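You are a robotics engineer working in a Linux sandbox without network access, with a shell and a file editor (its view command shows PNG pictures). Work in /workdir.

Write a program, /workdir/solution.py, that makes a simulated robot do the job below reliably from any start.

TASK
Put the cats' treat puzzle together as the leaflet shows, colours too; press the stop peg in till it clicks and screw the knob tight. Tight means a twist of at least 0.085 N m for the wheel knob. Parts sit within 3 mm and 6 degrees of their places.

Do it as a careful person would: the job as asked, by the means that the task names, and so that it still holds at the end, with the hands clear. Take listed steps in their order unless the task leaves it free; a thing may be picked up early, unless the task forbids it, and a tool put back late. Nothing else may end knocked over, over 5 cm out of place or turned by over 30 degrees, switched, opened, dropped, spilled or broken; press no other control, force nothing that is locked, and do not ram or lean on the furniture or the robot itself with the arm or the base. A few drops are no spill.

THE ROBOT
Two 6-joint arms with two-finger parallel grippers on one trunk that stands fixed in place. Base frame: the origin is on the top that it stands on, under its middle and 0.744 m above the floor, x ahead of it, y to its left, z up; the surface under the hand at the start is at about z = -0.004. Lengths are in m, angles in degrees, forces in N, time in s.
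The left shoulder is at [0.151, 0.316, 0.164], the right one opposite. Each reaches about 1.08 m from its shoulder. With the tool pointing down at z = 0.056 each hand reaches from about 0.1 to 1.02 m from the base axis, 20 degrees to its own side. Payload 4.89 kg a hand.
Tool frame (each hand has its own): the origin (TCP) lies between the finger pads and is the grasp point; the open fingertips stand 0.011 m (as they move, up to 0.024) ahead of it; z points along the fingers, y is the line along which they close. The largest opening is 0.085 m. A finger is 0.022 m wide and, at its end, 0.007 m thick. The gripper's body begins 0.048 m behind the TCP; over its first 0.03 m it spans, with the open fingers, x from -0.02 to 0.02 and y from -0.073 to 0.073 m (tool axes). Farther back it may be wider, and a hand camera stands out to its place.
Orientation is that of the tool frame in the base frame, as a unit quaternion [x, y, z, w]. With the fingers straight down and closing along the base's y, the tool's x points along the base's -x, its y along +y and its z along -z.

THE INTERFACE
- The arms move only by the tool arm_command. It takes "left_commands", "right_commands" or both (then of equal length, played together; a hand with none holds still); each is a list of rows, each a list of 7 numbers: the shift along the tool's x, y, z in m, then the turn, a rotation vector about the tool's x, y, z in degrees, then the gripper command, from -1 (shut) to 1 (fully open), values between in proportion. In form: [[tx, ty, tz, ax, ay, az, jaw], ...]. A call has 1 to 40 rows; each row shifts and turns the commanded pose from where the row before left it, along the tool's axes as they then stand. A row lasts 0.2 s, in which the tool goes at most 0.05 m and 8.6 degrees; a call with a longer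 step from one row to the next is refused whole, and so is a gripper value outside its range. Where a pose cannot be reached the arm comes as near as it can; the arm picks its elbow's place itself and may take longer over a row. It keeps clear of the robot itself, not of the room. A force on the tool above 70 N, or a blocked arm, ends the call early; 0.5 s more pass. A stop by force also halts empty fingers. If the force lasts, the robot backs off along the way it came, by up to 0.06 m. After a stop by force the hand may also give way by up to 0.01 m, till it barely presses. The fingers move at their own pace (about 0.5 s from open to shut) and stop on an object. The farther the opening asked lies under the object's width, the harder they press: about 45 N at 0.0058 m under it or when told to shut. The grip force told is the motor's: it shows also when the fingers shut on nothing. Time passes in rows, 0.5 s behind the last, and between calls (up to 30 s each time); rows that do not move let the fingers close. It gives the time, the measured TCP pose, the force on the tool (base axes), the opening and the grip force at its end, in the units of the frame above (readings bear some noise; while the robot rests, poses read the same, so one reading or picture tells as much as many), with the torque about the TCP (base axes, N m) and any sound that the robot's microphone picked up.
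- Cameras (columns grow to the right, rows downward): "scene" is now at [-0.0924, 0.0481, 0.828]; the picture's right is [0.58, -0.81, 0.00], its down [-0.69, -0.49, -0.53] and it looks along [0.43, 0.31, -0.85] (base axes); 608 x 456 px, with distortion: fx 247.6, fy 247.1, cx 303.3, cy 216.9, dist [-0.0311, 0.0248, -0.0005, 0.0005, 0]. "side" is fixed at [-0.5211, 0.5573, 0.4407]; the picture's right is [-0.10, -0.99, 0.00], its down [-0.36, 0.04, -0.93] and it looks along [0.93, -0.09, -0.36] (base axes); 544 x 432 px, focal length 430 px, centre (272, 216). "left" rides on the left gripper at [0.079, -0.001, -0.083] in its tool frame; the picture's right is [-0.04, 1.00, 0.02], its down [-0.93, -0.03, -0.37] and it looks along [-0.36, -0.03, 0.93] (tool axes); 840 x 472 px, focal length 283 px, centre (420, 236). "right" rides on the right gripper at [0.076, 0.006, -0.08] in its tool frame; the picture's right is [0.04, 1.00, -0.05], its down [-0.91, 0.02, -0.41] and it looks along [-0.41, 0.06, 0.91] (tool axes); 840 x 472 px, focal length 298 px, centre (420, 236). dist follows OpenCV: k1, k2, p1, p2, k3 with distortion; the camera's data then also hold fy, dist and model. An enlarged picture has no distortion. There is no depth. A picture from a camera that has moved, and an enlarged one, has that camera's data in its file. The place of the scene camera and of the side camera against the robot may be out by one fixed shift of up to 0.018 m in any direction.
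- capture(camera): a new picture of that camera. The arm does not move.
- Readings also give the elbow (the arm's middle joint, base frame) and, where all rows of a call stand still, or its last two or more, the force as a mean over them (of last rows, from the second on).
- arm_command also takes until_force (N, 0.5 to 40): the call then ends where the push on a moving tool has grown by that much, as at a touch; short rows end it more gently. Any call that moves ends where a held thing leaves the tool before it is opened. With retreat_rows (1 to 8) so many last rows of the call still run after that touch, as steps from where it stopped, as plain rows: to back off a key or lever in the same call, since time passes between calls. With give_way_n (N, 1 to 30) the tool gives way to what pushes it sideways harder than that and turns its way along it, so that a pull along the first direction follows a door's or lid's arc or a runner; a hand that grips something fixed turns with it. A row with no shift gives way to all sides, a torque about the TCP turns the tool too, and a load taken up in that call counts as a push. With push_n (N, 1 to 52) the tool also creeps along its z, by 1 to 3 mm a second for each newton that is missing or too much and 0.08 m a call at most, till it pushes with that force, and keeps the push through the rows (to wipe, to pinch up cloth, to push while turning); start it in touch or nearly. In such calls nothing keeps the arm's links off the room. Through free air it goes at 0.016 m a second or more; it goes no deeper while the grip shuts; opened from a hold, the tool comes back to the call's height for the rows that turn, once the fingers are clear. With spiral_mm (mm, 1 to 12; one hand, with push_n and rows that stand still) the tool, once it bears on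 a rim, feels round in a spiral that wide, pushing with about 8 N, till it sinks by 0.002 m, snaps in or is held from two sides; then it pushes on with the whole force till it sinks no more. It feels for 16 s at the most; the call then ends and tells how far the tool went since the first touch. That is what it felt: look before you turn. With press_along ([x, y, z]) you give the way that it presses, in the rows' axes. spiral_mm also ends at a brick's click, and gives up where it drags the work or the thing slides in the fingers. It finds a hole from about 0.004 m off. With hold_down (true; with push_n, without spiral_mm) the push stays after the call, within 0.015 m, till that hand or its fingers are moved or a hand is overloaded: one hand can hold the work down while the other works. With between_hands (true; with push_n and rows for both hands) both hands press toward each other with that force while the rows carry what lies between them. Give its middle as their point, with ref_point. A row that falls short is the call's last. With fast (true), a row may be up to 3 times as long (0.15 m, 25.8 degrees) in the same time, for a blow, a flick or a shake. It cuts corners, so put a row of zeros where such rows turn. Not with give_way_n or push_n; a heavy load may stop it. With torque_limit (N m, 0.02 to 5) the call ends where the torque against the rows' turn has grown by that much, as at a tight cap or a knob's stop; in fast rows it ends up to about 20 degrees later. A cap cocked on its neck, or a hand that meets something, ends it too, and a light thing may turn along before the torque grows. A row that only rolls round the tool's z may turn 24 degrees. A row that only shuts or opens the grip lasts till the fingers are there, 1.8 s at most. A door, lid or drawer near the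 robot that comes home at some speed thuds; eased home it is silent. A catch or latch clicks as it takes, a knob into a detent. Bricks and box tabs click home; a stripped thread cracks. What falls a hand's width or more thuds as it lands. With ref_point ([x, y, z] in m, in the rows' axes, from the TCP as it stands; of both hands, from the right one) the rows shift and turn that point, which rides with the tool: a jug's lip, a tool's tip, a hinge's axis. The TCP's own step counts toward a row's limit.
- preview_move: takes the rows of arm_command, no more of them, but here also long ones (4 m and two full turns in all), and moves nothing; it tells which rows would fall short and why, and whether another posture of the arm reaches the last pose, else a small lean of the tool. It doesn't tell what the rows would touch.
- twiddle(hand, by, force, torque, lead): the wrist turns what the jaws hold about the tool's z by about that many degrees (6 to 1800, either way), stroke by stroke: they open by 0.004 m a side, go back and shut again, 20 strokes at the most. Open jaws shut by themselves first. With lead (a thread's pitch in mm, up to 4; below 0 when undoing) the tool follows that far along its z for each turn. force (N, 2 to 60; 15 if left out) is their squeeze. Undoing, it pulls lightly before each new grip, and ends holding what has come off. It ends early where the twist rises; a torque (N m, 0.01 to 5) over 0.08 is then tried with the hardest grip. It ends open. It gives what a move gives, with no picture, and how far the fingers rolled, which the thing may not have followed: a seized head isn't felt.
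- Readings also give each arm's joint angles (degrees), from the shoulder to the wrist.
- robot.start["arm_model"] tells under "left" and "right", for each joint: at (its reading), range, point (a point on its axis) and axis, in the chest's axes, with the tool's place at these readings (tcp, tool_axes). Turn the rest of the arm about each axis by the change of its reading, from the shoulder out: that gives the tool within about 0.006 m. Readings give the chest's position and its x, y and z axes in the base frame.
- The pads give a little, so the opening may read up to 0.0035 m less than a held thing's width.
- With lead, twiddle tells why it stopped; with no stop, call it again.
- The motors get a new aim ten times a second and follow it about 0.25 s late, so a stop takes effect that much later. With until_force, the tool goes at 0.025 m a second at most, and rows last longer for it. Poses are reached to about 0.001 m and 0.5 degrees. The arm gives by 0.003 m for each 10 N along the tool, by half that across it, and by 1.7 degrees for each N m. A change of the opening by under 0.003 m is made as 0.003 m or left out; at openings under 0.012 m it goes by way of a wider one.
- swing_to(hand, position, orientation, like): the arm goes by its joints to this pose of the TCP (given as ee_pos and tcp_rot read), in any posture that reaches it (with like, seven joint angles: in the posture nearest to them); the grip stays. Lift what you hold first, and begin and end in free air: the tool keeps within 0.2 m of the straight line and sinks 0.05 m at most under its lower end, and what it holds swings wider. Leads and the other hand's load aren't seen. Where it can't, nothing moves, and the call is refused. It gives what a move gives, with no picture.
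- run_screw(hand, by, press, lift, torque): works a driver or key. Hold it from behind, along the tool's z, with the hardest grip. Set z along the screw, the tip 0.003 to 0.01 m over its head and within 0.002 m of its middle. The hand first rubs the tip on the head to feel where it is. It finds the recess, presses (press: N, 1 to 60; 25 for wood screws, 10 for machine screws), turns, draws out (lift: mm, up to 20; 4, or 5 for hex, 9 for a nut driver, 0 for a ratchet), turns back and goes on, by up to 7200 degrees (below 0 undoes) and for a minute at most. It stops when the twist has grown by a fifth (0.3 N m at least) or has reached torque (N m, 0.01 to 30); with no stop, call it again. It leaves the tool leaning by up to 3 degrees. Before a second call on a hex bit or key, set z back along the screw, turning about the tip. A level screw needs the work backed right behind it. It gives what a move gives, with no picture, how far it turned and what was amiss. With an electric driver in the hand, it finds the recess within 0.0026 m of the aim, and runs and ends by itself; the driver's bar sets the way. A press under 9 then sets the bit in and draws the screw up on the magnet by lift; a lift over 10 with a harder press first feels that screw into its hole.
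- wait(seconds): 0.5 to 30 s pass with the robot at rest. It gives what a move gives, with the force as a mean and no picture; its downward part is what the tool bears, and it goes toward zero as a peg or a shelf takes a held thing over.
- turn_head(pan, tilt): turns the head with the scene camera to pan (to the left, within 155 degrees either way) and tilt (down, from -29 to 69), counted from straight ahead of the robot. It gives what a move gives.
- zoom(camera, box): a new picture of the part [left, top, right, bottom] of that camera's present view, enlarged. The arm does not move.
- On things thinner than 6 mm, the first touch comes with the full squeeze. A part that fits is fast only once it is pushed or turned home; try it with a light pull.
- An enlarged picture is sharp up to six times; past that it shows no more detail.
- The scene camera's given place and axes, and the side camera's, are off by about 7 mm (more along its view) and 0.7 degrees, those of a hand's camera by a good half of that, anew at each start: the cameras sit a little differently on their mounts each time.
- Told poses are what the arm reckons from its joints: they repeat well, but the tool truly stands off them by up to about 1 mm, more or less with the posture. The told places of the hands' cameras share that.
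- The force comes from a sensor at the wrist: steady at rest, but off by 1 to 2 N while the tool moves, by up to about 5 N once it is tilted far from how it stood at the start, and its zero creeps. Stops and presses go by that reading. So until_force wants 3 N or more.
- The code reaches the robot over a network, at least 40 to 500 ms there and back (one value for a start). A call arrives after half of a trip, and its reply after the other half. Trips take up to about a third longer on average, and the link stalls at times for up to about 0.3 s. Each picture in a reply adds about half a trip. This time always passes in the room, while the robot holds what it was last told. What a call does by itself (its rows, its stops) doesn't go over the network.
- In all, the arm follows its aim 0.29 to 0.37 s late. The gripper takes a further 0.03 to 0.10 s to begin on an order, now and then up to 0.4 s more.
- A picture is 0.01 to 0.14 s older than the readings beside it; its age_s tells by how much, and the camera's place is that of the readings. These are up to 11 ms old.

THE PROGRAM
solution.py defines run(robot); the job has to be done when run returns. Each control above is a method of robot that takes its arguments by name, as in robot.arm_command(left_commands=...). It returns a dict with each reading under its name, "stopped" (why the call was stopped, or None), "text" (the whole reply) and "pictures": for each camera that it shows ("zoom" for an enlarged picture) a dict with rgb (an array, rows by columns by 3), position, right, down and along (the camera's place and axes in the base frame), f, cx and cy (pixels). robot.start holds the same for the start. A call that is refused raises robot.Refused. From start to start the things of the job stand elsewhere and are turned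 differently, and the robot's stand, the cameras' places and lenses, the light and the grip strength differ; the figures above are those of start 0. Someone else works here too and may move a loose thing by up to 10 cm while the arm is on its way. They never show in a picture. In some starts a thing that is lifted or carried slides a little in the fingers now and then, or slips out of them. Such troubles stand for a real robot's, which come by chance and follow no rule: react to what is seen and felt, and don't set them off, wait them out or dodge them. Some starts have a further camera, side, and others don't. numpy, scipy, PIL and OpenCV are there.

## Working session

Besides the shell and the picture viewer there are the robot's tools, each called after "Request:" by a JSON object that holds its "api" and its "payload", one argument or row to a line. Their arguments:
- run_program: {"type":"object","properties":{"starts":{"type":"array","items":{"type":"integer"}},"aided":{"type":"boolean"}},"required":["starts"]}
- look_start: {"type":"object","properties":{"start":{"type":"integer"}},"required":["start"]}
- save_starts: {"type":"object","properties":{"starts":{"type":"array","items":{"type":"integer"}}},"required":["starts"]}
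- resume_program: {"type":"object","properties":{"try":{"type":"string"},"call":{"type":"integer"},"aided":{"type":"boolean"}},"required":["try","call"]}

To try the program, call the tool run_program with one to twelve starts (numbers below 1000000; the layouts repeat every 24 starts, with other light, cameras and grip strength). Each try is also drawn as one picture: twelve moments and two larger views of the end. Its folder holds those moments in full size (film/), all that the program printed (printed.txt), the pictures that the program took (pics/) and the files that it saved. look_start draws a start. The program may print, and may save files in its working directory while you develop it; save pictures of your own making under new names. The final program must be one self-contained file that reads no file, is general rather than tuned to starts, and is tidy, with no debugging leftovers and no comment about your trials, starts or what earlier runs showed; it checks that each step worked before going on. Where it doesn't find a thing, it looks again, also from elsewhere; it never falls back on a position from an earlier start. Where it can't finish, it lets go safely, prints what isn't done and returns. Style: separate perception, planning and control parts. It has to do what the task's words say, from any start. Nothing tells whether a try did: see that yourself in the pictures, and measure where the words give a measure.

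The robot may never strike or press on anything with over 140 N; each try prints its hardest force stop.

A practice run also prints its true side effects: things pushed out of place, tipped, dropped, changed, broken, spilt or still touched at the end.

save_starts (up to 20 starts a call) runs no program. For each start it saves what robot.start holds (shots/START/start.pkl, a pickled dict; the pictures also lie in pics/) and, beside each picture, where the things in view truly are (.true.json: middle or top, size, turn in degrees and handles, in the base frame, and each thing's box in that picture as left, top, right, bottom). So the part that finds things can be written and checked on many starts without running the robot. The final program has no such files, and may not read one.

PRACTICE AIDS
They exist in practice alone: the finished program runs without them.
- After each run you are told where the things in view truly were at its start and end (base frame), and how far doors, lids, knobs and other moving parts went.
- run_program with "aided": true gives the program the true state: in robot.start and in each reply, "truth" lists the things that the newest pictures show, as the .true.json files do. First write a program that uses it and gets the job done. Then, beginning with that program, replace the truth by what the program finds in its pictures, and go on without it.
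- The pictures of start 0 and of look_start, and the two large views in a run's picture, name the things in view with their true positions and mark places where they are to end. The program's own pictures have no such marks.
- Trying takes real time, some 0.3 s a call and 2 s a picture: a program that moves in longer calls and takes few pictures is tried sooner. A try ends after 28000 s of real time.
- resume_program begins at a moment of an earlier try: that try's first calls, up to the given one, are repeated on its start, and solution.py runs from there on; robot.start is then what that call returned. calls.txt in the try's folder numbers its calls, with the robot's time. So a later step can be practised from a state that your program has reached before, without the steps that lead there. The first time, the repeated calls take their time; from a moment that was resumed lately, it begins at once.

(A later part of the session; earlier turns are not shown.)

Request:
{"api": "run_program", "payload": {
  "starts": [36,37,38,39,40,41,42,43,44,45,46,47],
  "aided": true
}}

```text
start 36: the program ran to its end; ended at 855 s after 496 calls; force stops 0; side effects: none; picture: runs/031_start36/film.png
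truly, at the start (base frame, m): puzzle board middle [0.26, 0.346, 0.025], turned -116.0 degrees; blue slider middle [0.08, 0.04, 0.016], turned 147.0 degrees; treat cup middle [0.309, 0.528, 0.014], turned -121.0 degrees; blue dome middle [0.595, 0.671, 0.016], turned -129.0 degrees; yellow slider middle [0.381, 0.643, 0.016], turned -16.0 degrees; treat cup middle [0.193, 0.517, 0.014], turned -124.0 degrees; yellow dome middle [0.466, 0.626, 0.016], turned -90.0 degrees; red slider middle [0.114, -0.055, 0.016], turned 115.0 degrees; treat cup middle [0.213, 0.125, 0.014], turned -80.0 degrees; red dome middle [0.509, 0.458, 0.016], turned -171.0 degrees; treat wheel middle [0.261, 0.017, 0.008], turned -110.0 degrees; stop peg middle [0.109, 0.117, 0.014], turned -150.0 degrees; wheel knob middle [0.126, -0.109, 0.008], turned -106.0 degrees; puzzle leaflet middle [0.544, 0.11, 0.124], turned -118.0 degrees
truly, at the end (base frame, m): puzzle board middle [0.257, 0.347, 0.025], turned -117.0 degrees; blue slider middle [0.256, 0.449, 0.04], turned 62.0 degrees; treat cup middle [0.315, 0.365, 0.027], turned -150.0 degrees; blue dome middle [0.315, 0.365, 0.051], turned -155.0 degrees; yellow slider middle [0.234, 0.407, 0.04], turned -118.0 degrees; treat cup middle [0.284, 0.306, 0.027], turned 163.0 degrees; yellow dome middle [0.285, 0.306, 0.051], turned -134.0 degrees; red slider middle [0.213, 0.365, 0.04], turned 62.0 degrees; treat cup middle [0.346, 0.424, 0.027], turned -3.0 degrees; red dome middle [0.346, 0.424, 0.051], turned -154.0 degrees; treat wheel middle [0.251, 0.242, 0.033], turned -117.0 degrees; stop peg middle [0.188, 0.317, 0.027], turned 118.0 degrees; wheel knob middle [0.251, 0.242, 0.05], turned -6.0 degrees; puzzle leaflet middle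 [0.544, 0.11, 0.124], turned -118.0 degrees
yellow slider: the yellow slider is not at its place
The puzzle is together.

start 37: the program ran to its end; ended at 855 s after 491 calls; force stops 0; side effects: none; picture: runs/031_start37/film.png
truly, at the start (base frame, m): puzzle board middle [0.398, 0.302, 0.015], turned -129.0 degrees; red slider middle [0.67, 0.494, 0.006], turned -64.0 degrees; treat cup middle [0.28, 0.527, 0.004], turned -132.0 degrees; red dome middle [0.152, 0.284, 0.007], turned -94.0 degrees; blue slider middle [0.209, 0.172, 0.006], turned -148.0 degrees; treat cup middle [0.477, 0.616, 0.004], turned -164.0 degrees; blue dome middle [0.605, 0.422, 0.007], turned -102.0 degrees; yellow slider middle [0.013, 0.203, 0.006], turned -172.0 degrees; treat cup middle [0.663, 0.588, 0.004], turned -118.0 degrees; yellow dome middle [0.601, 0.696, 0.007], turned -154.0 degrees; treat wheel middle [0.25, 0.098, -0.001], turned -135.0 degrees; stop peg middle [0.053, 0.122, 0.004], turned -151.0 degrees; wheel knob middle [0.125, -0.022, -0.002], turned -108.0 degrees; puzzle leaflet middle [0.631, 0.164, 0.124], turned -144.0 degrees
truly, at the end (base frame, m): puzzle board middle [0.4, 0.3, 0.015], turned -133.0 degrees; red slider middle [0.424, 0.396, 0.03], turned -132.0 degrees; treat cup middle [0.502, 0.351, 0.017], turned -174.0 degrees; red dome middle [0.458, 0.304, 0.041], turned -46.0 degrees; blue slider middle [0.393, 0.362, 0.03], turned -133.0 degrees; treat cup middle [0.458, 0.303, 0.017], turned 150.0 degrees; blue dome middle [0.413, 0.255, 0.041], turned -127.0 degrees; yellow slider middle [0.361, 0.328, 0.03], turned -133.0 degrees; treat cup middle [0.414, 0.255, 0.017], turned -160.0 degrees; yellow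 dome middle [0.502, 0.351, 0.041], turned 161.0 degrees; treat wheel middle [0.366, 0.203, 0.023], turned -133.0 degrees; stop peg middle [0.327, 0.29, 0.018], turned -39.0 degrees; wheel knob middle [0.366, 0.203, 0.04], turned -122.0 degrees
The puzzle is together.

start 38: the program ran to its end; ended at 937 s after 543 calls; force stops 0; side effects: none; picture: runs/031_start38/film.png
truly, at the start (base frame, m): puzzle board middle [0.409, 0.344, 0.018], turned -129.0 degrees; blue slider middle [0.157, 0.04, 0.008], turned 134.0 degrees; treat cup middle [0.373, 0.51, 0.006], turned -155.0 degrees; blue dome middle [0.692, 0.653, 0.009], turned -164.0 degrees; yellow slider middle [0.118, 0.117, 0.008], turned -157.0 degrees; treat cup middle [0.605, 0.47, 0.006], turned -114.0 degrees; yellow dome middle [0.228, 0.122, 0.009], turned -153.0 degrees; red slider middle [0.494, 0.585, 0.008], turned -145.0 degrees; treat cup middle [0.485, 0.68, 0.006], turned -170.0 degrees; red dome middle [0.622, 0.573, 0.009], turned -169.0 degrees; treat wheel middle [0.279, 0.061, 0.001], turned -137.0 degrees; stop peg middle [0.184, 0.368, 0.006], turned -135.0 degrees; wheel knob middle [0.075, 0.05, 0.0], turned -166.0 degrees; puzzle leaflet middle [0.657, 0.256, 0.119], turned -133.0 degrees
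truly, at the end (base frame, m): puzzle board middle [0.407, 0.345, 0.018], turned -130.0 degrees; blue slider middle [0.428, 0.447, 0.034], turned -130.0 degrees; treat cup middle [0.468, 0.35, 0.02], turned -150.0 degrees; blue dome middle [0.468, 0.35, 0.045], turned 172.0 degrees; yellow slider middle [0.397, 0.409, 0.034], turned -129.0 degrees; treat cup middle [0.424, 0.298, 0.02], turned -64.0 degrees; yellow dome middle [0.424, 0.298, 0.045], turned -104.0 degrees; red slider middle [0.365, 0.371, 0.034], turned -129.0 degrees; treat cup middle [0.512, 0.402, 0.02], turned 165.0 degrees; red dome middle [0.511, 0.402, 0.045], turned -179.0 degrees; treat wheel middle [0.376, 0.241, 0.026], turned -130.0 degrees; stop peg middle [0.331, 0.33, 0.02], turned -21.0 degrees; wheel knob middle [0.376, 0.241, 0.044], turned -94.0 degrees
steel cup: the steel cup is not where it was
The puzzle is together.

start 39: the program ran to its end; ended at 832 s after 482 calls; force stops 0; side effects: none; picture: runs/031_start39/film.png
truly, at the start (base frame, m): puzzle board middle [0.4, 0.386, 0.026], turned -130.0 degrees; red slider middle [0.534, 0.533, 0.016], turned -73.0 degrees; treat cup middle [0.091, 0.29, 0.014], turned -122.0 degrees; red dome middle [0.483, 0.585, 0.017], turned -137.0 degrees; yellow slider middle [0.419, 0.635, 0.016], turned -166.0 degrees; treat cup middle [0.133, 0.04, 0.014], turned -100.0 degrees; yellow dome middle [0.629, 0.485, 0.017], turned -113.0 degrees; blue slider middle [0.236, 0.252, 0.016], turned -108.0 degrees; treat cup middle [0.481, 0.744, 0.014], turned -94.0 degrees; blue dome middle [0.548, 0.722, 0.017], turned -145.0 degrees; treat wheel middle [0.32, 0.17, 0.008], turned -130.0 degrees; stop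 peg middle [0.164, 0.135, 0.014], turned -165.0 degrees; wheel knob middle [0.029, 0.106, 0.008], turned -148.0 degrees; puzzle leaflet middle [0.656, 0.203, 0.124], turned -121.0 degrees
truly, at the end (base frame, m): puzzle board middle [0.397, 0.386, 0.026], turned -131.0 degrees; red slider middle [0.422, 0.49, 0.042], turned -130.0 degrees; treat cup middle [0.415, 0.337, 0.028], turned -13.0 degrees; red dome middle [0.461, 0.39, 0.054], turned -164.0 degrees; yellow slider middle [0.389, 0.452, 0.042], turned -131.0 degrees; treat cup middle [0.461, 0.39, 0.028], turned 53.0 degrees; yellow dome middle [0.414, 0.337, 0.054], turned -95.0 degrees; blue slider middle [0.355, 0.415, 0.042], turned -132.0 degrees; treat cup middle [0.508, 0.443, 0.028], turned -120.0 degrees; blue dome middle [0.507, 0.443, 0.054], turned -171.0 degrees; treat wheel middle [0.363, 0.279, 0.034], turned -132.0 degrees; stop peg middle [0.318, 0.373, 0.028], turned -76.0 degrees; wheel knob middle [0.363, 0.28, 0.053], turned -94.0 degrees
The puzzle is together.

start 40: the program ran to its end; ended at 874 s after 507 calls; force stops 0; side effects: none; picture: runs/031_start40/film.png
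truly, at the start (base frame, m): puzzle board middle [0.312, 0.315, 0.025], turned -128.0 degrees; blue slider middle [0.136, -0.065, 0.015], turned 29.0 degrees; treat cup middle [0.29, 0.535, 0.013], turned -146.0 degrees; blue dome middle [0.45, 0.729, 0.016], turned -92.0 degrees; yellow slider middle [0.168, 0.147, 0.015], turned 64.0 degrees; treat cup middle [0.475, 0.42, 0.013], turned -163.0 degrees; yellow dome middle [0.082, 0.274, 0.016], turned -127.0 degrees; red slider middle [0.54, 0.546, 0.015], turned -113.0 degrees; treat cup middle [0.406, 0.627, 0.013], turned -119.0 degrees; red dome middle [0.545, 0.377, 0.016], turned -145.0 degrees; treat wheel middle [0.222, 0.056, 0.007], turned -93.0 degrees; stop peg middle [0.074, 0.121, 0.013], turned -135.0 degrees; wheel knob middle [0.001, 0.109, 0.007], turned -83.0 degrees; puzzle leaflet middle [0.497, 0.088, 0.126], turned -121.0 degrees
truly, at the end (base frame, m): puzzle board middle [0.315, 0.314, 0.025], turned -133.0 degrees; blue slider middle [0.341, 0.415, 0.04], turned 47.0 degrees; treat cup middle [0.377, 0.317, 0.027], turned 157.0 degrees; blue dome middle [0.376, 0.316, 0.051], turned -149.0 degrees; yellow slider middle [0.308, 0.378, 0.04], turned 46.0 degrees; treat cup middle [0.331, 0.266, 0.027], turned 169.0 degrees; yellow dome middle [0.331, 0.266, 0.051], turned -64.0 degrees; red slider middle [0.275, 0.342, 0.04], turned -134.0 degrees; treat cup middle [0.423, 0.367, 0.027], turned -146.0 degrees; red dome middle [0.422, 0.367, 0.051], turned -171.0 degrees; treat wheel middle [0.28, 0.212, 0.033], turned -133.0 degrees; stop peg middle [0.239, 0.302, 0.027], turned 178.0 degrees; wheel knob middle [0.28, 0.212, 0.05], turned -175.0 degrees; puzzle leaflet middle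 [0.497, 0.088, 0.126], turned -121.0 degrees
The puzzle is together.

start 41: the program ran to its end; ended at 821 s after 489 calls; force stops 0; side effects: none; picture: runs/031_start41/film.png
truly, at the start (base frame, m): puzzle board middle [0.388, 0.351, 0.024], turned -126.0 degrees; blue slider middle [0.208, 0.212, 0.014], turned -131.0 degrees; treat cup middle [0.143, 0.15, 0.012], turned -111.0 degrees; blue dome middle [0.575, 0.489, 0.014], turned -144.0 degrees; yellow slider middle [0.329, 0.541, 0.014], turned -153.0 degrees; treat cup middle [0.405, 0.62, 0.012], turned -137.0 degrees; yellow dome middle [0.501, 0.577, 0.014], turned -144.0 degrees; red slider middle [0.147, 0.286, 0.014], turned -106.0 degrees; treat cup middle [0.415, 0.779, 0.012], turned -122.0 degrees; red dome middle [0.541, 0.698, 0.014], turned -141.0 degrees; treat wheel middle [0.277, 0.147, 0.005], turned -140.0 degrees; stop peg middle [0.19, 0.056, 0.012], turned -136.0 degrees; wheel knob middle [0.048, 0.164, 0.005], turned -148.0 degrees; puzzle leaflet middle [0.634, 0.229, 0.129], turned -117.0 degrees
truly, at the end (base frame, m): puzzle board middle [0.387, 0.349, 0.024], turned -128.0 degrees; blue slider middle [0.408, 0.462, 0.041], turned -127.0 degrees; treat cup middle [0.408, 0.298, 0.026], turned -59.0 degrees; blue dome middle [0.454, 0.356, 0.054], turned -123.0 degrees; yellow slider middle [0.375, 0.42, 0.041], turned -127.0 degrees; treat cup middle [0.454, 0.356, 0.026], turned -176.0 degrees; yellow dome middle [0.408, 0.298, 0.054], turned -166.0 degrees; red slider middle [0.342, 0.377, 0.041], turned -129.0 degrees; treat cup middle [0.501, 0.414, 0.026], turned -161.0 degrees; red dome middle [0.5, 0.415, 0.054], turned -164.0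 degrees; treat wheel middle [0.357, 0.235, 0.033], turned -128.0 degrees; stop peg middle [0.304, 0.331, 0.027], turned 27.0 degrees; wheel knob middle [0.357, 0.235, 0.052], turned 110.0 degrees; puzzle leaflet middle [0.634, 0.229, 0.129], turned -117.0 degrees
The puzzle is together.

start 42: the simulator could not run this start; take another

start 43: the program ran to its end; ended at 958 s after 539 calls; force stops 0; side effects: none; picture: runs/031_start43/film.png
truly, at the start (base frame, m): puzzle board middle [0.299, 0.201, 0.021], turned -97.0 degrees; blue slider middle [0.271, 0.593, 0.012], turned 39.0 degrees; treat cup middle [0.331, 0.415, 0.01], turned -131.0 degrees; blue dome middle [0.474, 0.464, 0.012], turned -99.0 degrees; yellow slider middle [0.194, 0.506, 0.012], turned -6.0 degrees; treat cup middle [0.218, -0.117, 0.01], turned -100.0 degrees; yellow dome middle [0.282, 0.499, 0.012], turned -55.0 degrees; red slider middle [0.171, -0.035, 0.012], turned -96.0 degrees; treat cup middle [0.257, -0.049, 0.01], turned -99.0 degrees; red dome middle [0.339, 0.683, 0.012], turned -90.0 degrees; treat wheel middle [0.34, -0.062, 0.004], turned -54.0 degrees; stop peg middle [0.311, -0.183, 0.01], turned -149.0 degrees; wheel knob middle [0.112, -0.099, 0.004], turned -117.0 degrees; puzzle leaflet middle [0.606, 0.083, 0.128], turned -88.0 degrees
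truly, at the end (base frame, m): puzzle board middle [0.297, 0.201, 0.021], turned -98.0 degrees; blue slider middle [0.263, 0.297, 0.036], turned -98.0 degrees; treat cup middle [0.354, 0.303, 0.023], turned -154.0 degrees; blue dome middle [0.345, 0.237, 0.047], turned -137.0 degrees; yellow slider middle [0.256, 0.249, 0.036], turned -96.0 degrees; treat cup middle [0.336, 0.172, 0.023], turned -61.0 degrees; yellow dome middle [0.336, 0.172, 0.047], turned 136.0 degrees; red slider middle [0.25, 0.202, 0.036], turned 84.0 degrees; treat cup middle [0.345, 0.237, 0.023], turned -47.0 degrees; red dome middle [0.354, 0.304, 0.047], turned -145.0 degrees; treat wheel middle [0.326, 0.1, 0.029], turned -97.0 degrees; stop peg middle [0.243, 0.149, 0.023], turned 167.0 degrees; wheel knob middle [0.326, 0.1, 0.046], turned 175.0 degrees
yellow dome: the left arm stopped short: stopped in row 9 (left hand): the held thing left the tool; the commanded pose is now the measured one
yellow dome: the yellow dome slipped out of the fingers
The puzzle is together.

start 44: the program ran to its end; ended at 695 s after 466 calls; force stops 0; side effects: none; picture: runs/031_start44/film.png
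truly, at the start (base frame, m): puzzle board middle [0.27, 0.299, 0.017], turned -134.0 degrees; red slider middle [0.446, 0.422, 0.008], turned 136.0 degrees; treat cup middle [0.177, 0.093, 0.006], turned -81.0 degrees; red dome middle [0.421, 0.491, 0.008], turned -134.0 degrees; yellow slider middle [0.239, 0.578, 0.008], turned 108.0 degrees; treat cup middle [0.09, -0.025, 0.006], turned -134.0 degrees; yellow dome middle [0.041, 0.084, 0.008], turned -161.0 degrees; blue slider middle [0.522, 0.623, 0.008], turned 129.0 degrees; treat cup middle [0.35, 0.533, 0.006], turned -83.0 degrees; blue dome middle [0.392, 0.645, 0.008], turned -127.0 degrees; treat wheel middle [0.293, 0.028, 0.0], turned -124.0 degrees; stop peg middle [0.151, -0.071, 0.006], turned -152.0 degrees; wheel knob middle [0.088, -0.164, 0.0], turned -114.0 degrees; puzzle leaflet middle [0.606, 0.147, 0.135], turned -119.0 degrees
truly, at the end (base frame, m): puzzle board middle [0.269, 0.299, 0.017], turned -134.0 degrees; red slider middle [0.297, 0.394, 0.032], turned 45.0 degrees; treat cup middle [0.373, 0.346, 0.019], turned -50.0 degrees; red dome middle [0.327, 0.299, 0.043], turned -164.0 degrees; yellow slider middle [0.264, 0.362, 0.032], turned 45.0 degrees; treat cup middle [0.282, 0.253, 0.019], turned -117.0 degrees; yellow dome middle [0.282, 0.253, 0.043], turned -100.0 degrees; blue slider middle [0.231, 0.328, 0.032], turned 45.0 degrees; treat cup middle [0.327, 0.299, 0.019], turned -127.0 degrees; blue dome middle [0.372, 0.345, 0.043], turned -171.0 degrees; treat wheel middle [0.233, 0.202, 0.024], turned -134.0 degrees; stop peg middle [0.195, 0.29, 0.019], turned -101.0 degrees; wheel knob middle [0.232, 0.202, 0.041], turned -39.0 degrees; puzzle leaflet middle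 [0.606, 0.147, 0.135], turned -119.0 degrees
The puzzle is together.

start 45: the program ran to its end; ended at 725 s after 492 calls; force stops 0; side effects: none; picture: runs/031_start45/film.png
truly, at the start (base frame, m): puzzle board middle [0.293, 0.145, 0.017], turned -98.0 degrees; red slider middle [0.361, 0.491, 0.008], turned -85.0 degrees; treat cup middle [0.148, 0.188, 0.006], turned -109.0 degrees; red dome middle [0.114, -0.181, 0.009], turned -99.0 degrees; yellow slider middle [0.17, -0.226, 0.008], turned -97.0 degrees; treat cup middle [0.337, 0.324, 0.006], turned -111.0 degrees; yellow dome middle [0.412, 0.355, 0.009], turned -125.0 degrees; blue slider middle [0.183, -0.093, 0.008], turned -105.0 degrees; treat cup middle [0.181, 0.425, 0.006], turned -62.0 degrees; blue dome middle [0.385, 0.583, 0.009], turned -112.0 degrees; treat wheel middle [0.292, -0.136, 0.0], turned -106.0 degrees; stop peg middle [0.235, -0.259, 0.006], turned -124.0 degrees; wheel knob middle [0.255, -0.398, 0.0], turned -71.0 degrees; puzzle leaflet middle [0.576, 0.076, 0.116], turned -81.0 degrees
truly, at the end (base frame, m): puzzle board middle [0.292, 0.145, 0.017], turned -98.0 degrees; red slider middle [0.257, 0.241, 0.033], turned -98.0 degrees; treat cup middle [0.341, 0.181, 0.02], turned -72.0 degrees; red dome middle [0.341, 0.181, 0.044], turned -61.0 degrees; yellow slider middle [0.252, 0.194, 0.033], turned -98.0 degrees; treat cup middle [0.35, 0.248, 0.02], turned -164.0 degrees; yellow dome middle [0.331, 0.115, 0.044], turned 138.0 degrees; blue slider middle [0.244, 0.146, 0.033], turned -97.0 degrees; treat cup middle [0.331, 0.115, 0.02], turned 155.0 degrees; blue dome middle [0.351, 0.247, 0.044], turned -167.0 degrees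; treat wheel middle [0.321, 0.043, 0.025], turned -98.0 degrees; stop peg middle [0.237, 0.093, 0.02], turned -154.0 degrees; wheel knob middle [0.321, 0.043, 0.043], turned 73.0 degrees
The puzzle is together.

start 46: the program ran to its end; ended at 915 s after 471 calls; force stops 0; side effects: none; picture: runs/031_start46/film.png
truly, at the start (base frame, m): puzzle board middle [0.384, 0.227, 0.025], turned -146.0 degrees; blue slider middle [0.156, 0.308, 0.015], turned -136.0 degrees; treat cup middle [0.377, 0.588, 0.014], turned -164.0 degrees; blue dome middle [0.494, 0.422, 0.016], turned -149.0 degrees; yellow slider middle [0.434, 0.481, 0.015], turned 174.0 degrees; treat cup middle [0.023, 0.176, 0.014], turned -150.0 degrees; yellow dome middle [0.489, 0.565, 0.016], turned -143.0 degrees; red slider middle [0.098, 0.268, 0.015], turned -86.0 degrees; treat cup middle [0.543, 0.493, 0.014], turned -156.0 degrees; red dome middle [0.613, 0.663, 0.016], turned -128.0 degrees; treat wheel middle [0.217, 0.045, 0.008], turned -174.0 degrees; stop peg middle [0.112, 0.021, 0.014], turned -116.0 degrees; wheel knob middle [0.082, 0.114, 0.008], turned -116.0 degrees; puzzle leaflet middle [0.622, 0.122, 0.136], turned -149.0 degrees
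truly, at the end (base frame, m): puzzle board middle [0.383, 0.228, 0.025], turned -147.0 degrees; blue slider middle [0.432, 0.315, 0.04], turned -149.0 degrees; treat cup middle [0.496, 0.251, 0.027], turned 125.0 degrees; blue dome middle [0.441, 0.215, 0.05], turned -176.0 degrees; yellow slider middle [0.392, 0.29, 0.04], turned -147.0 degrees; treat cup middle [0.387, 0.18, 0.027], turned -102.0 degrees; yellow dome middle [0.386, 0.179, 0.05], turned 174.0 degrees; red slider middle [0.353, 0.264, 0.04], turned 33.0 degrees; treat cup middle [0.441, 0.215, 0.027], turned 131.0 degrees; red dome middle [0.495, 0.251, 0.05], turned -171.0 degrees; treat wheel middle [0.326, 0.141, 0.032], turned -147.0 degrees; stop peg middle [0.31, 0.235, 0.027], turned -78.0 degrees; wheel knob middle [0.326, 0.141, 0.049], turned -56.0 degrees
The puzzle is together.

start 47: the program ran to its end; ended at 1041 s after 536 calls; force stops 0; side effects: none; picture: runs/031_start47/film.png
truly, at the start (base frame, m): puzzle board middle [0.38, 0.338, 0.024], turned -147.0 degrees; yellow slider middle [0.166, 0.215, 0.014], turned 52.0 degrees; treat cup middle [0.506, 0.49, 0.013], turned -133.0 degrees; yellow dome middle [0.562, 0.551, 0.015], turned -173.0 degrees; blue slider middle [0.045, 0.107, 0.014], turned 33.0 degrees; treat cup middle [0.437, 0.636, 0.013], turned -107.0 degrees; blue dome middle [0.106, 0.305, 0.015], turned -167.0 degrees; red slider middle [0.287, 0.544, 0.014], turned -26.0 degrees; treat cup middle [0.522, 0.702, 0.013], turned -136.0 degrees; red dome middle [0.165, 0.018, 0.015], turned -145.0 degrees; treat wheel middle [0.225, 0.074, 0.007], turned -116.0 degrees; stop peg middle [0.6, 0.751, 0.013], turned -130.0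 degrees; wheel knob middle [0.078, -0.044, 0.007], turned -125.0 degrees; puzzle leaflet middle [0.578, 0.142, 0.125], turned -121.0 degrees
truly, at the end (base frame, m): puzzle board middle [0.377, 0.338, 0.024], turned -148.0 degrees; yellow slider middle [0.427, 0.424, 0.039], turned 32.0 degrees; treat cup middle [0.38, 0.291, 0.026], turned -160.0 degrees; yellow dome middle [0.434, 0.325, 0.049], turned 159.0 degrees; blue slider middle [0.388, 0.399, 0.039], turned -149.0 degrees; treat cup middle [0.434, 0.325, 0.026], turned -151.0 degrees; blue dome middle [0.38, 0.292, 0.049], turned 166.0 degrees; red slider middle [0.348, 0.375, 0.039], turned -148.0 degrees; treat cup middle [0.49, 0.359, 0.026], turned 176.0 degrees; red dome middle [0.489, 0.359, 0.049], turned 24.0 degrees; treat wheel middle [0.32, 0.253, 0.031], turned -148.0 degrees; stop peg middle [0.304, 0.347, 0.026], turned -138.0 degrees; wheel knob middle [0.319, 0.252, 0.048], turned 2.0 degrees; puzzle leaflet middle [0.578, 0.142, 0.125], turned -121.0 degrees
blue slider: the blue slider is not where it was
red dome: the red dome slid in the fingers
The puzzle is together.
```

```bash
cd /workdir && ls && wc -l src/*.py && python3 judge.py 031 2>&1 | tail -80
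```

```text
a.txt
aid.py
an_probe.py
b.txt
base.py
build.py
cmp.py
dev.py
ed.py
ev.py
judge.py
lay.py
lg.sh
lint.py
mont.py
pics
runs
rv.py
shots
solution.py
src
start0
t_black.py
t_cal.py
t_coarse.py
t_col.py
t_dims.py
t_fit.py
t_insp.py
t_plan.py
t_prev.py
t_scan.py
t_spot.py
t_track.py
tr.py
ut.py
x_arm.py
x_data.py
x_fine.py
x_log.py
x_mech.py
x_prev.py
x_probe.py
x_side.py
x_test.py
    93 src/00_head.py
   179 src/10_model.py
   175 src/20_view.py
   144 src/22_board.py
   117 src/23_leaflet.py
   271 src/24_parts.py
    82 src/40_kin.py
   226 src/41_space.py
   262 src/44_plan.py
   129 src/60_control.py
    68 src/61_camera.py
    42 src/63_rig.py
   180 src/65_observer.py
   325 src/67_fitter.py
   126 src/80_job.py
  2419 total
start36 slider 1.5 z-0.6 0° | peg 0.2 z-0.1 | cup 0.3 z-0.1 | dome 0.8 z-1.0 | wheel 0.9 z+0.2 1° | knob 0.9 z+0.1 byr/rby
start37 slider 0.7 z-0.2 1° | peg 0.5 z+0.9 | cup 0.5 z-0.1 | dome 1.4 z-0.3 | wheel 0.2 z+0.4 0° | knob 0.2 z+0.7 rby/yrb
start38 slider 1.0 z+0.0 1° | peg 0.4 z-0.2 | cup 0.3 z-0.2 | dome 1.1 z-0.6 | wheel 0.1 z-0.0 0° | knob 0.1 z+0.5 byr/rby
start39 slider 1.0 z-0.5 2° | peg 0.3 z-0.3 | cup 0.8 z-0.3 | dome 0.8 z-0.6 | wheel 0.6 z-0.3 0° | knob 0.4 z+0.6 ryb/bry
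start40 slider 0.8 z-1.0 2° | peg 0.4 z-0.2 | cup 0.6 z-0.2 | dome 1.1 z-1.6 | wheel 0.7 z-0.0 1° | knob 0.7 z-0.5 byr/rby
start41 slider 1.3 z-0.5 2° | peg 0.2 z+0.6 | cup 0.5 z-0.4 | dome 1.4 z-0.3 | wheel 1.2 z+0.2 1° | knob 1.2 z+0.0 byr/rby
start43 slider 1.3 z-0.6 2° | peg 0.7 z-0.1 | cup 0.4 z-0.1 | dome 1.0 z-0.9 | wheel 0.5 z+0.2 1° | knob 0.5 z+0.2 byr/rby
start44 slider 1.5 z-0.3 1° | peg 0.2 z-0.1 | cup 0.7 z-0.1 | dome 1.4 z-0.4 | wheel 1.0 z-0.7 0° | knob 0.2 z-0.4 ryb/bry
start45 slider 1.5 z+0.3 1° | peg 0.5 z+0.8 | cup 0.6 z+0.8 | dome 1.2 z-0.2 | wheel 0.6 z+0.1 0° | knob 0.6 z+0.9 ryb/bry
start46 slider 1.3 z-0.3 2° | peg 0.3 z-0.1 | cup 0.5 z-0.1 | dome 1.1 z-1.4 | wheel 0.6 z-0.7 0° | knob 0.6 z-0.4 byr/rby
start47 slider 0.9 z-0.3 1° | peg 0.4 z-0.1 | cup 0.8 z-0.1 | dome 1.7 z-1.5 | wheel 1.3 z-0.7 0° | knob 0.4 z-0.4 ybr/ryb
```

```bash
cd /workdir && cat build.py x_log.py lg.sh judge.py; ls tries 2>/dev/null | tail -20
```

```text
import glob,sys
txt=''.join(open(f).read() for f in sorted(glob.glob('src/*.py')))
for f in sys.argv[1:]: txt+='\n\n'+open(f).read()
open('solution.py','w').write(txt.rstrip()+'\n')
compile(txt,'solution.py','exec')
# ---- dev logging
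import pickle as _pk, time as _time, traceback as _tb
np.set_printoptions(precision=2, suppress=True, linewidth=200)
_LOG = open('log.txt', 'w'); _S = {'n': 0, 'pic': 0, 'job': None, 'looks': [], 'truth': None, 'tr': []}
def _log(*a):
    j = _S['job']
    print('[%d|%.0fs|cpu%.0f]' % (_S['n'], j.rig.link.readings['time_s'] if j else 0, _time.process_time()), *a, file=_LOG, flush=True)
def _tru(p, T=None):
    sc = _S['job'].scene; T = T or _S['truth']
    if not T: return 'sc %.2f' % p.score
    c = [t for t in T if t['name'].endswith(p.shape.name.split()[-1]) and (p.colour in t['name'] or p.shape not in (SLIDER, DOME))]
    if not c: return 'not in truth sc %.2f' % p.score
    t = min(c, key=lambda t: np.linalg.norm(t['centre'] - p.middle(sc.scale)))
    return 'err %s yaw %.1f tilt %s/%.1f sc %.2f' % ((p.middle(sc.scale) - t['centre']) / MM, wrap(yaw_of(p.frame) - t['yaw'], p.shape.period) if p.shape.period else 0, t.get('tilt'), lean_of(p.frame), p.score)
_call = Link.call
def _c(self, name, **kw):
    _S['n'] += 1
    r = _call(self, name, **kw)
    if r.get('truth') is not None and name in ('capture', 'zoom'):
        _S['truth'] = r['truth']
    extra = [l[:150] for l in r['text'].split('\n') if l.startswith(('heard', 'stopped', 'fingers'))]
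    if name == 'preview_move' and 'fall short' in r['text']: extra = [r['text'][:200].replace('\n', ' ')]
    if extra or 'push_n' in kw:
        h = 'right' if 'right_commands' in kw or kw.get('hand') == 'right' else 'left'
        _log('     ', name, {k: v for k, v in kw.items() if 'comm' not in k and k != 'press_along'}, r.get(h + '_ee_pos'), 'F', r.get(h + '_force'), 'tq %.2f' % r[h + '_ft_torque'][2] if 'torque' in str(kw.keys()) else '', 'open', r.get(h + '_opening'), [e.replace('the force on the tool changed by as much as was asked', 'FORCE')[:110].split('; the comm')[0] for e in extra])
    return r
Link.call = _c
def _snap():
    j = _S['job']
    if not j: return None
    sc = j.scene
    return dict(table=sc.table, scale=sc.scale, board=sc.board, leaflet=sc.leaflet, leaflet_width=sc.leaflet_width, edges=sc.edges,
                parts=[(p.shape.name, p.colour, p.frame.copy(), p.score, p.fitted, p.sunk) for p in sc.parts])
_look = HandCamera.look
def _l(self, at=None):
    v = _look(self, at)
    rd = self.arm.link.readings
    _S['looks'].append(dict(n=_S['n'], by=[f.name for f in _tb.extract_stack()[-7:-1] if not f.name.startswith('_')], told=v.told, mount=self.mount.copy(), focal=v.focal, centre=v.centre, size=v.size,
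        clear=np.packbits(v.clear), scene=_snap(), tool=self.arm.tool, opening=self.arm.opening, truth=rd.get('truth'), arm=self.arm.name))
    return v
HandCamera.look = _l
def _wrap(cls, name, after=None):
    f = getattr(cls, name)
    def _g(self, *a, **k):
        d = ' '.join(x.name for x in a if isinstance(x, (Part, Step, Arm)))
        if after is None: _log('>', name, d)
        r = f(self, *a, **k)
        if after: _log('  ', name, d, after(self, r, *a))
        return r
    setattr(cls, name, _g)
for _n in 'take insert set_aside slide_home press_home screw_tight touch_top'.split(): _wrap(Fitter, _n)
for _n in 'get_bearings search'.split(): _wrap(Observer, _n)
_wrap(Job, 'complete')
_wrap(Job, 'disturbed', lambda s, r: [x.name for x in r])
def _bt(self):
    b = [t for t in _S['truth'] or [] if t['name'] == 'puzzle board']
    return 'err %s %.1f' % ((self.scene.board[:2, 3] - b[0]['centre'][:2]) / MM, wrap(yaw_of(self.scene.board) - b[0]['yaw'])) + ' z %.1f' % ((self.scene.table - b[0]['foot_top_z'][0]) / MM) if b else ''
_wrap(Observer, 'calibrate', lambda s, r, *a: '%s scale %.4f %s' % (r, s.scene.scale / MM, _bt(s)))
_wrap(Observer, 'read_leaflet', lambda s, r: r)
_wrap(Observer, 'track_board', lambda s, r, *a: '%s %s' % (r, _bt(s)))
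_wrap(Observer, 'inspect', lambda s, r, arm, p, *a: '%s %s' % (r, _tru(identify.last)))
_wrap(Observer, 'scan', lambda s, r, arm, *a: '%s missing %s' % (arm.tool[:3, 3], [c + ' ' + k.name for k, c in s.missing()]))
_wrap(Fitter, 'check_hold', lambda s, r: '%s grip %s %s open %.1f' % (r, s.arm._reading('grip_force'), _tru(s.hold.part), (s.arm.opening - s.hold.grip.width) / MM))
_wrap(Fitter, 'lower', lambda s, r, *a: 'short %.1f' % (r / MM))
_wrap(Fitter, 'approach', lambda s, r, *a: 'None' if r is None else '%s tilt %.0f' % (s.arm.name, 180 - lean_of(s.arm.tool)))
_wrap(Job, 'check_seat', lambda s, r, st: 'off %s %.1f' % ((inverse(st.seat(s.scene)) @ st.part.frame)[:3, 3] / MM, yaw_of(inverse(st.seat(s.scene)) @ st.part.frame)))
_idf = identify
def identify(view, guesses, scale, radius):
    r = _idf(view, guesses, scale, radius)
    if _tb.extract_stack()[-2].name == 'examine' and (not r or r.score < 0.8 or r.toppled): _log('      identify', bool(r), identify.last.name, identify.last.position, _tru(identify.last))
    return r
_fih = fit_in_hand
def fit_in_hand(view, part, scale, tool):
    r = _fih(view, part, scale, tool); _log('      in hand: expected', _tru(part), '| fit', _tru(r[0]), r[1]); return r
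_cal = calibrate
def calibrate(*a, **k):
    r = _cal(*a, **k); _log('      agreement', np.array(r[2])); return r
_si = Setback.__init__
def _sb(self, *a): _si(self, *a); _log('!! SETBACK', *a)
Setback.__init__ = _sb
_ji = Job.__init__
def _j(self, robot): _ji(self, robot); _S['job'] = self
Job.__init__ = _j
_run = run
def run(robot):
    try: _run(robot)
    except Exception: _log(_tb.format_exc()); print(_tb.format_exc()[-600:])
    _pk.dump(_S['looks'], open('looks.pkl', 'wb')); _log('end'); _LOG.close()
cut -c1-230 | sed 's/stopped in row/row/; s/ (left hand)//; s/|cpu[0-9]*//; s/arm_command//; s/until_force/uf/; s/ left / /; s/  */ /g' | grep -v -e '> search' -e 'check_hold  *True' -e preview_move
"""judge.py RUN : offsets of all parts from their seats, from the truth of an aided run's last wide picture"""
from dev import *
import sys
def judge(T,scale,colours=None):
    g=lambda n:[t for t in T if t['name'].endswith(n)]
    b=g('board')[0];F=upright([*b['centre'][:2],0],b['yaw'])
    loc=lambda t:apply(inverse(F),t['centre'])[:2]/MM
    s=scale/MM
    fixed=[(t,min(WELLS,key=lambda w:np.linalg.norm(loc(t)-np.multiply(w,s)))) for t in g('cup')]+[(t,STUD) for t in g('knob')]+[(t,PEG_HOLE) for t in g('peg')]+[(b,(0,0))]
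    F0=F
    def res(x): return np.concatenate([apply(inverse(F0@upright([x[0]*MM,x[1]*MM,0],x[2])),t['centre'])[:2]/MM-np.multiply(w,s) for t,w in fixed])
    x=least_squares(res,np.zeros(3),loss='cauchy').x;F=F0@upright([x[0]*MM,x[1]*MM,0],x[2])
    out=[];order=[]
    top=b['centre'][2]-0.75*scale
    for n,places,h,per in (('slider',SLIDER_STOPS,17.2,180),('peg',[PEG_HOLE],3,0),('cup',WELLS,3,0),('dome',WELLS,29.2,0),('wheel',[STUD],9,360),('knob',[STUD],27,0)):
        P=sorted(g(n),key=lambda t:loc(t)[0])
        if len(P)!=len(places): out.append(n+' MISSING');continue
        d=[np.linalg.norm(loc(t)-np.multiply(w,s)) for t,w in zip(P,places)]
        z=[(t['centre'][2]-top)/MM-h*s for t in P]
        y=[abs(wrap(t['yaw']-yaw_of(F),per)) if per else 0 for t in P]
        tl=[t.get('tilt',0) or 0 for t in P]
        bad=max(d)>2.2 or max(np.abs(z))>1.6 or max(y)>4.5 or max(tl)>3
        out.append('%s %.1f z%+.1f%s%s'%(n,max(d),max(z,key=abs),' %.0f°'%max(y) if per else '',' !!!' if bad else ''))
        if n in('slider','dome'): order.append([t['name'].split()[0] for t in P])
    return ' | '.join(out)+' '+'/'.join(''.join(c[0] for c in o) for o in order)+('' if colours is None or tuple(order)==tuple(colours) else ' COLOURS!!!')
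if __name__=='__main__':
    for d in sorted(glob.glob('runs/'+sys.argv[1]+'*')):
        L=pickle.load(open(d+'/looks.pkl','rb'))
        l=max(L[-14:],key=lambda l:(len(l['truth'] or []),l['n']))
        m=re.search(r'read_leaflet +(\(.*\))',open(d+'/log.txt').read())
        print(d[9:],judge(l['truth'],l['scene']['scale'],m and eval(m.group(1))))
```

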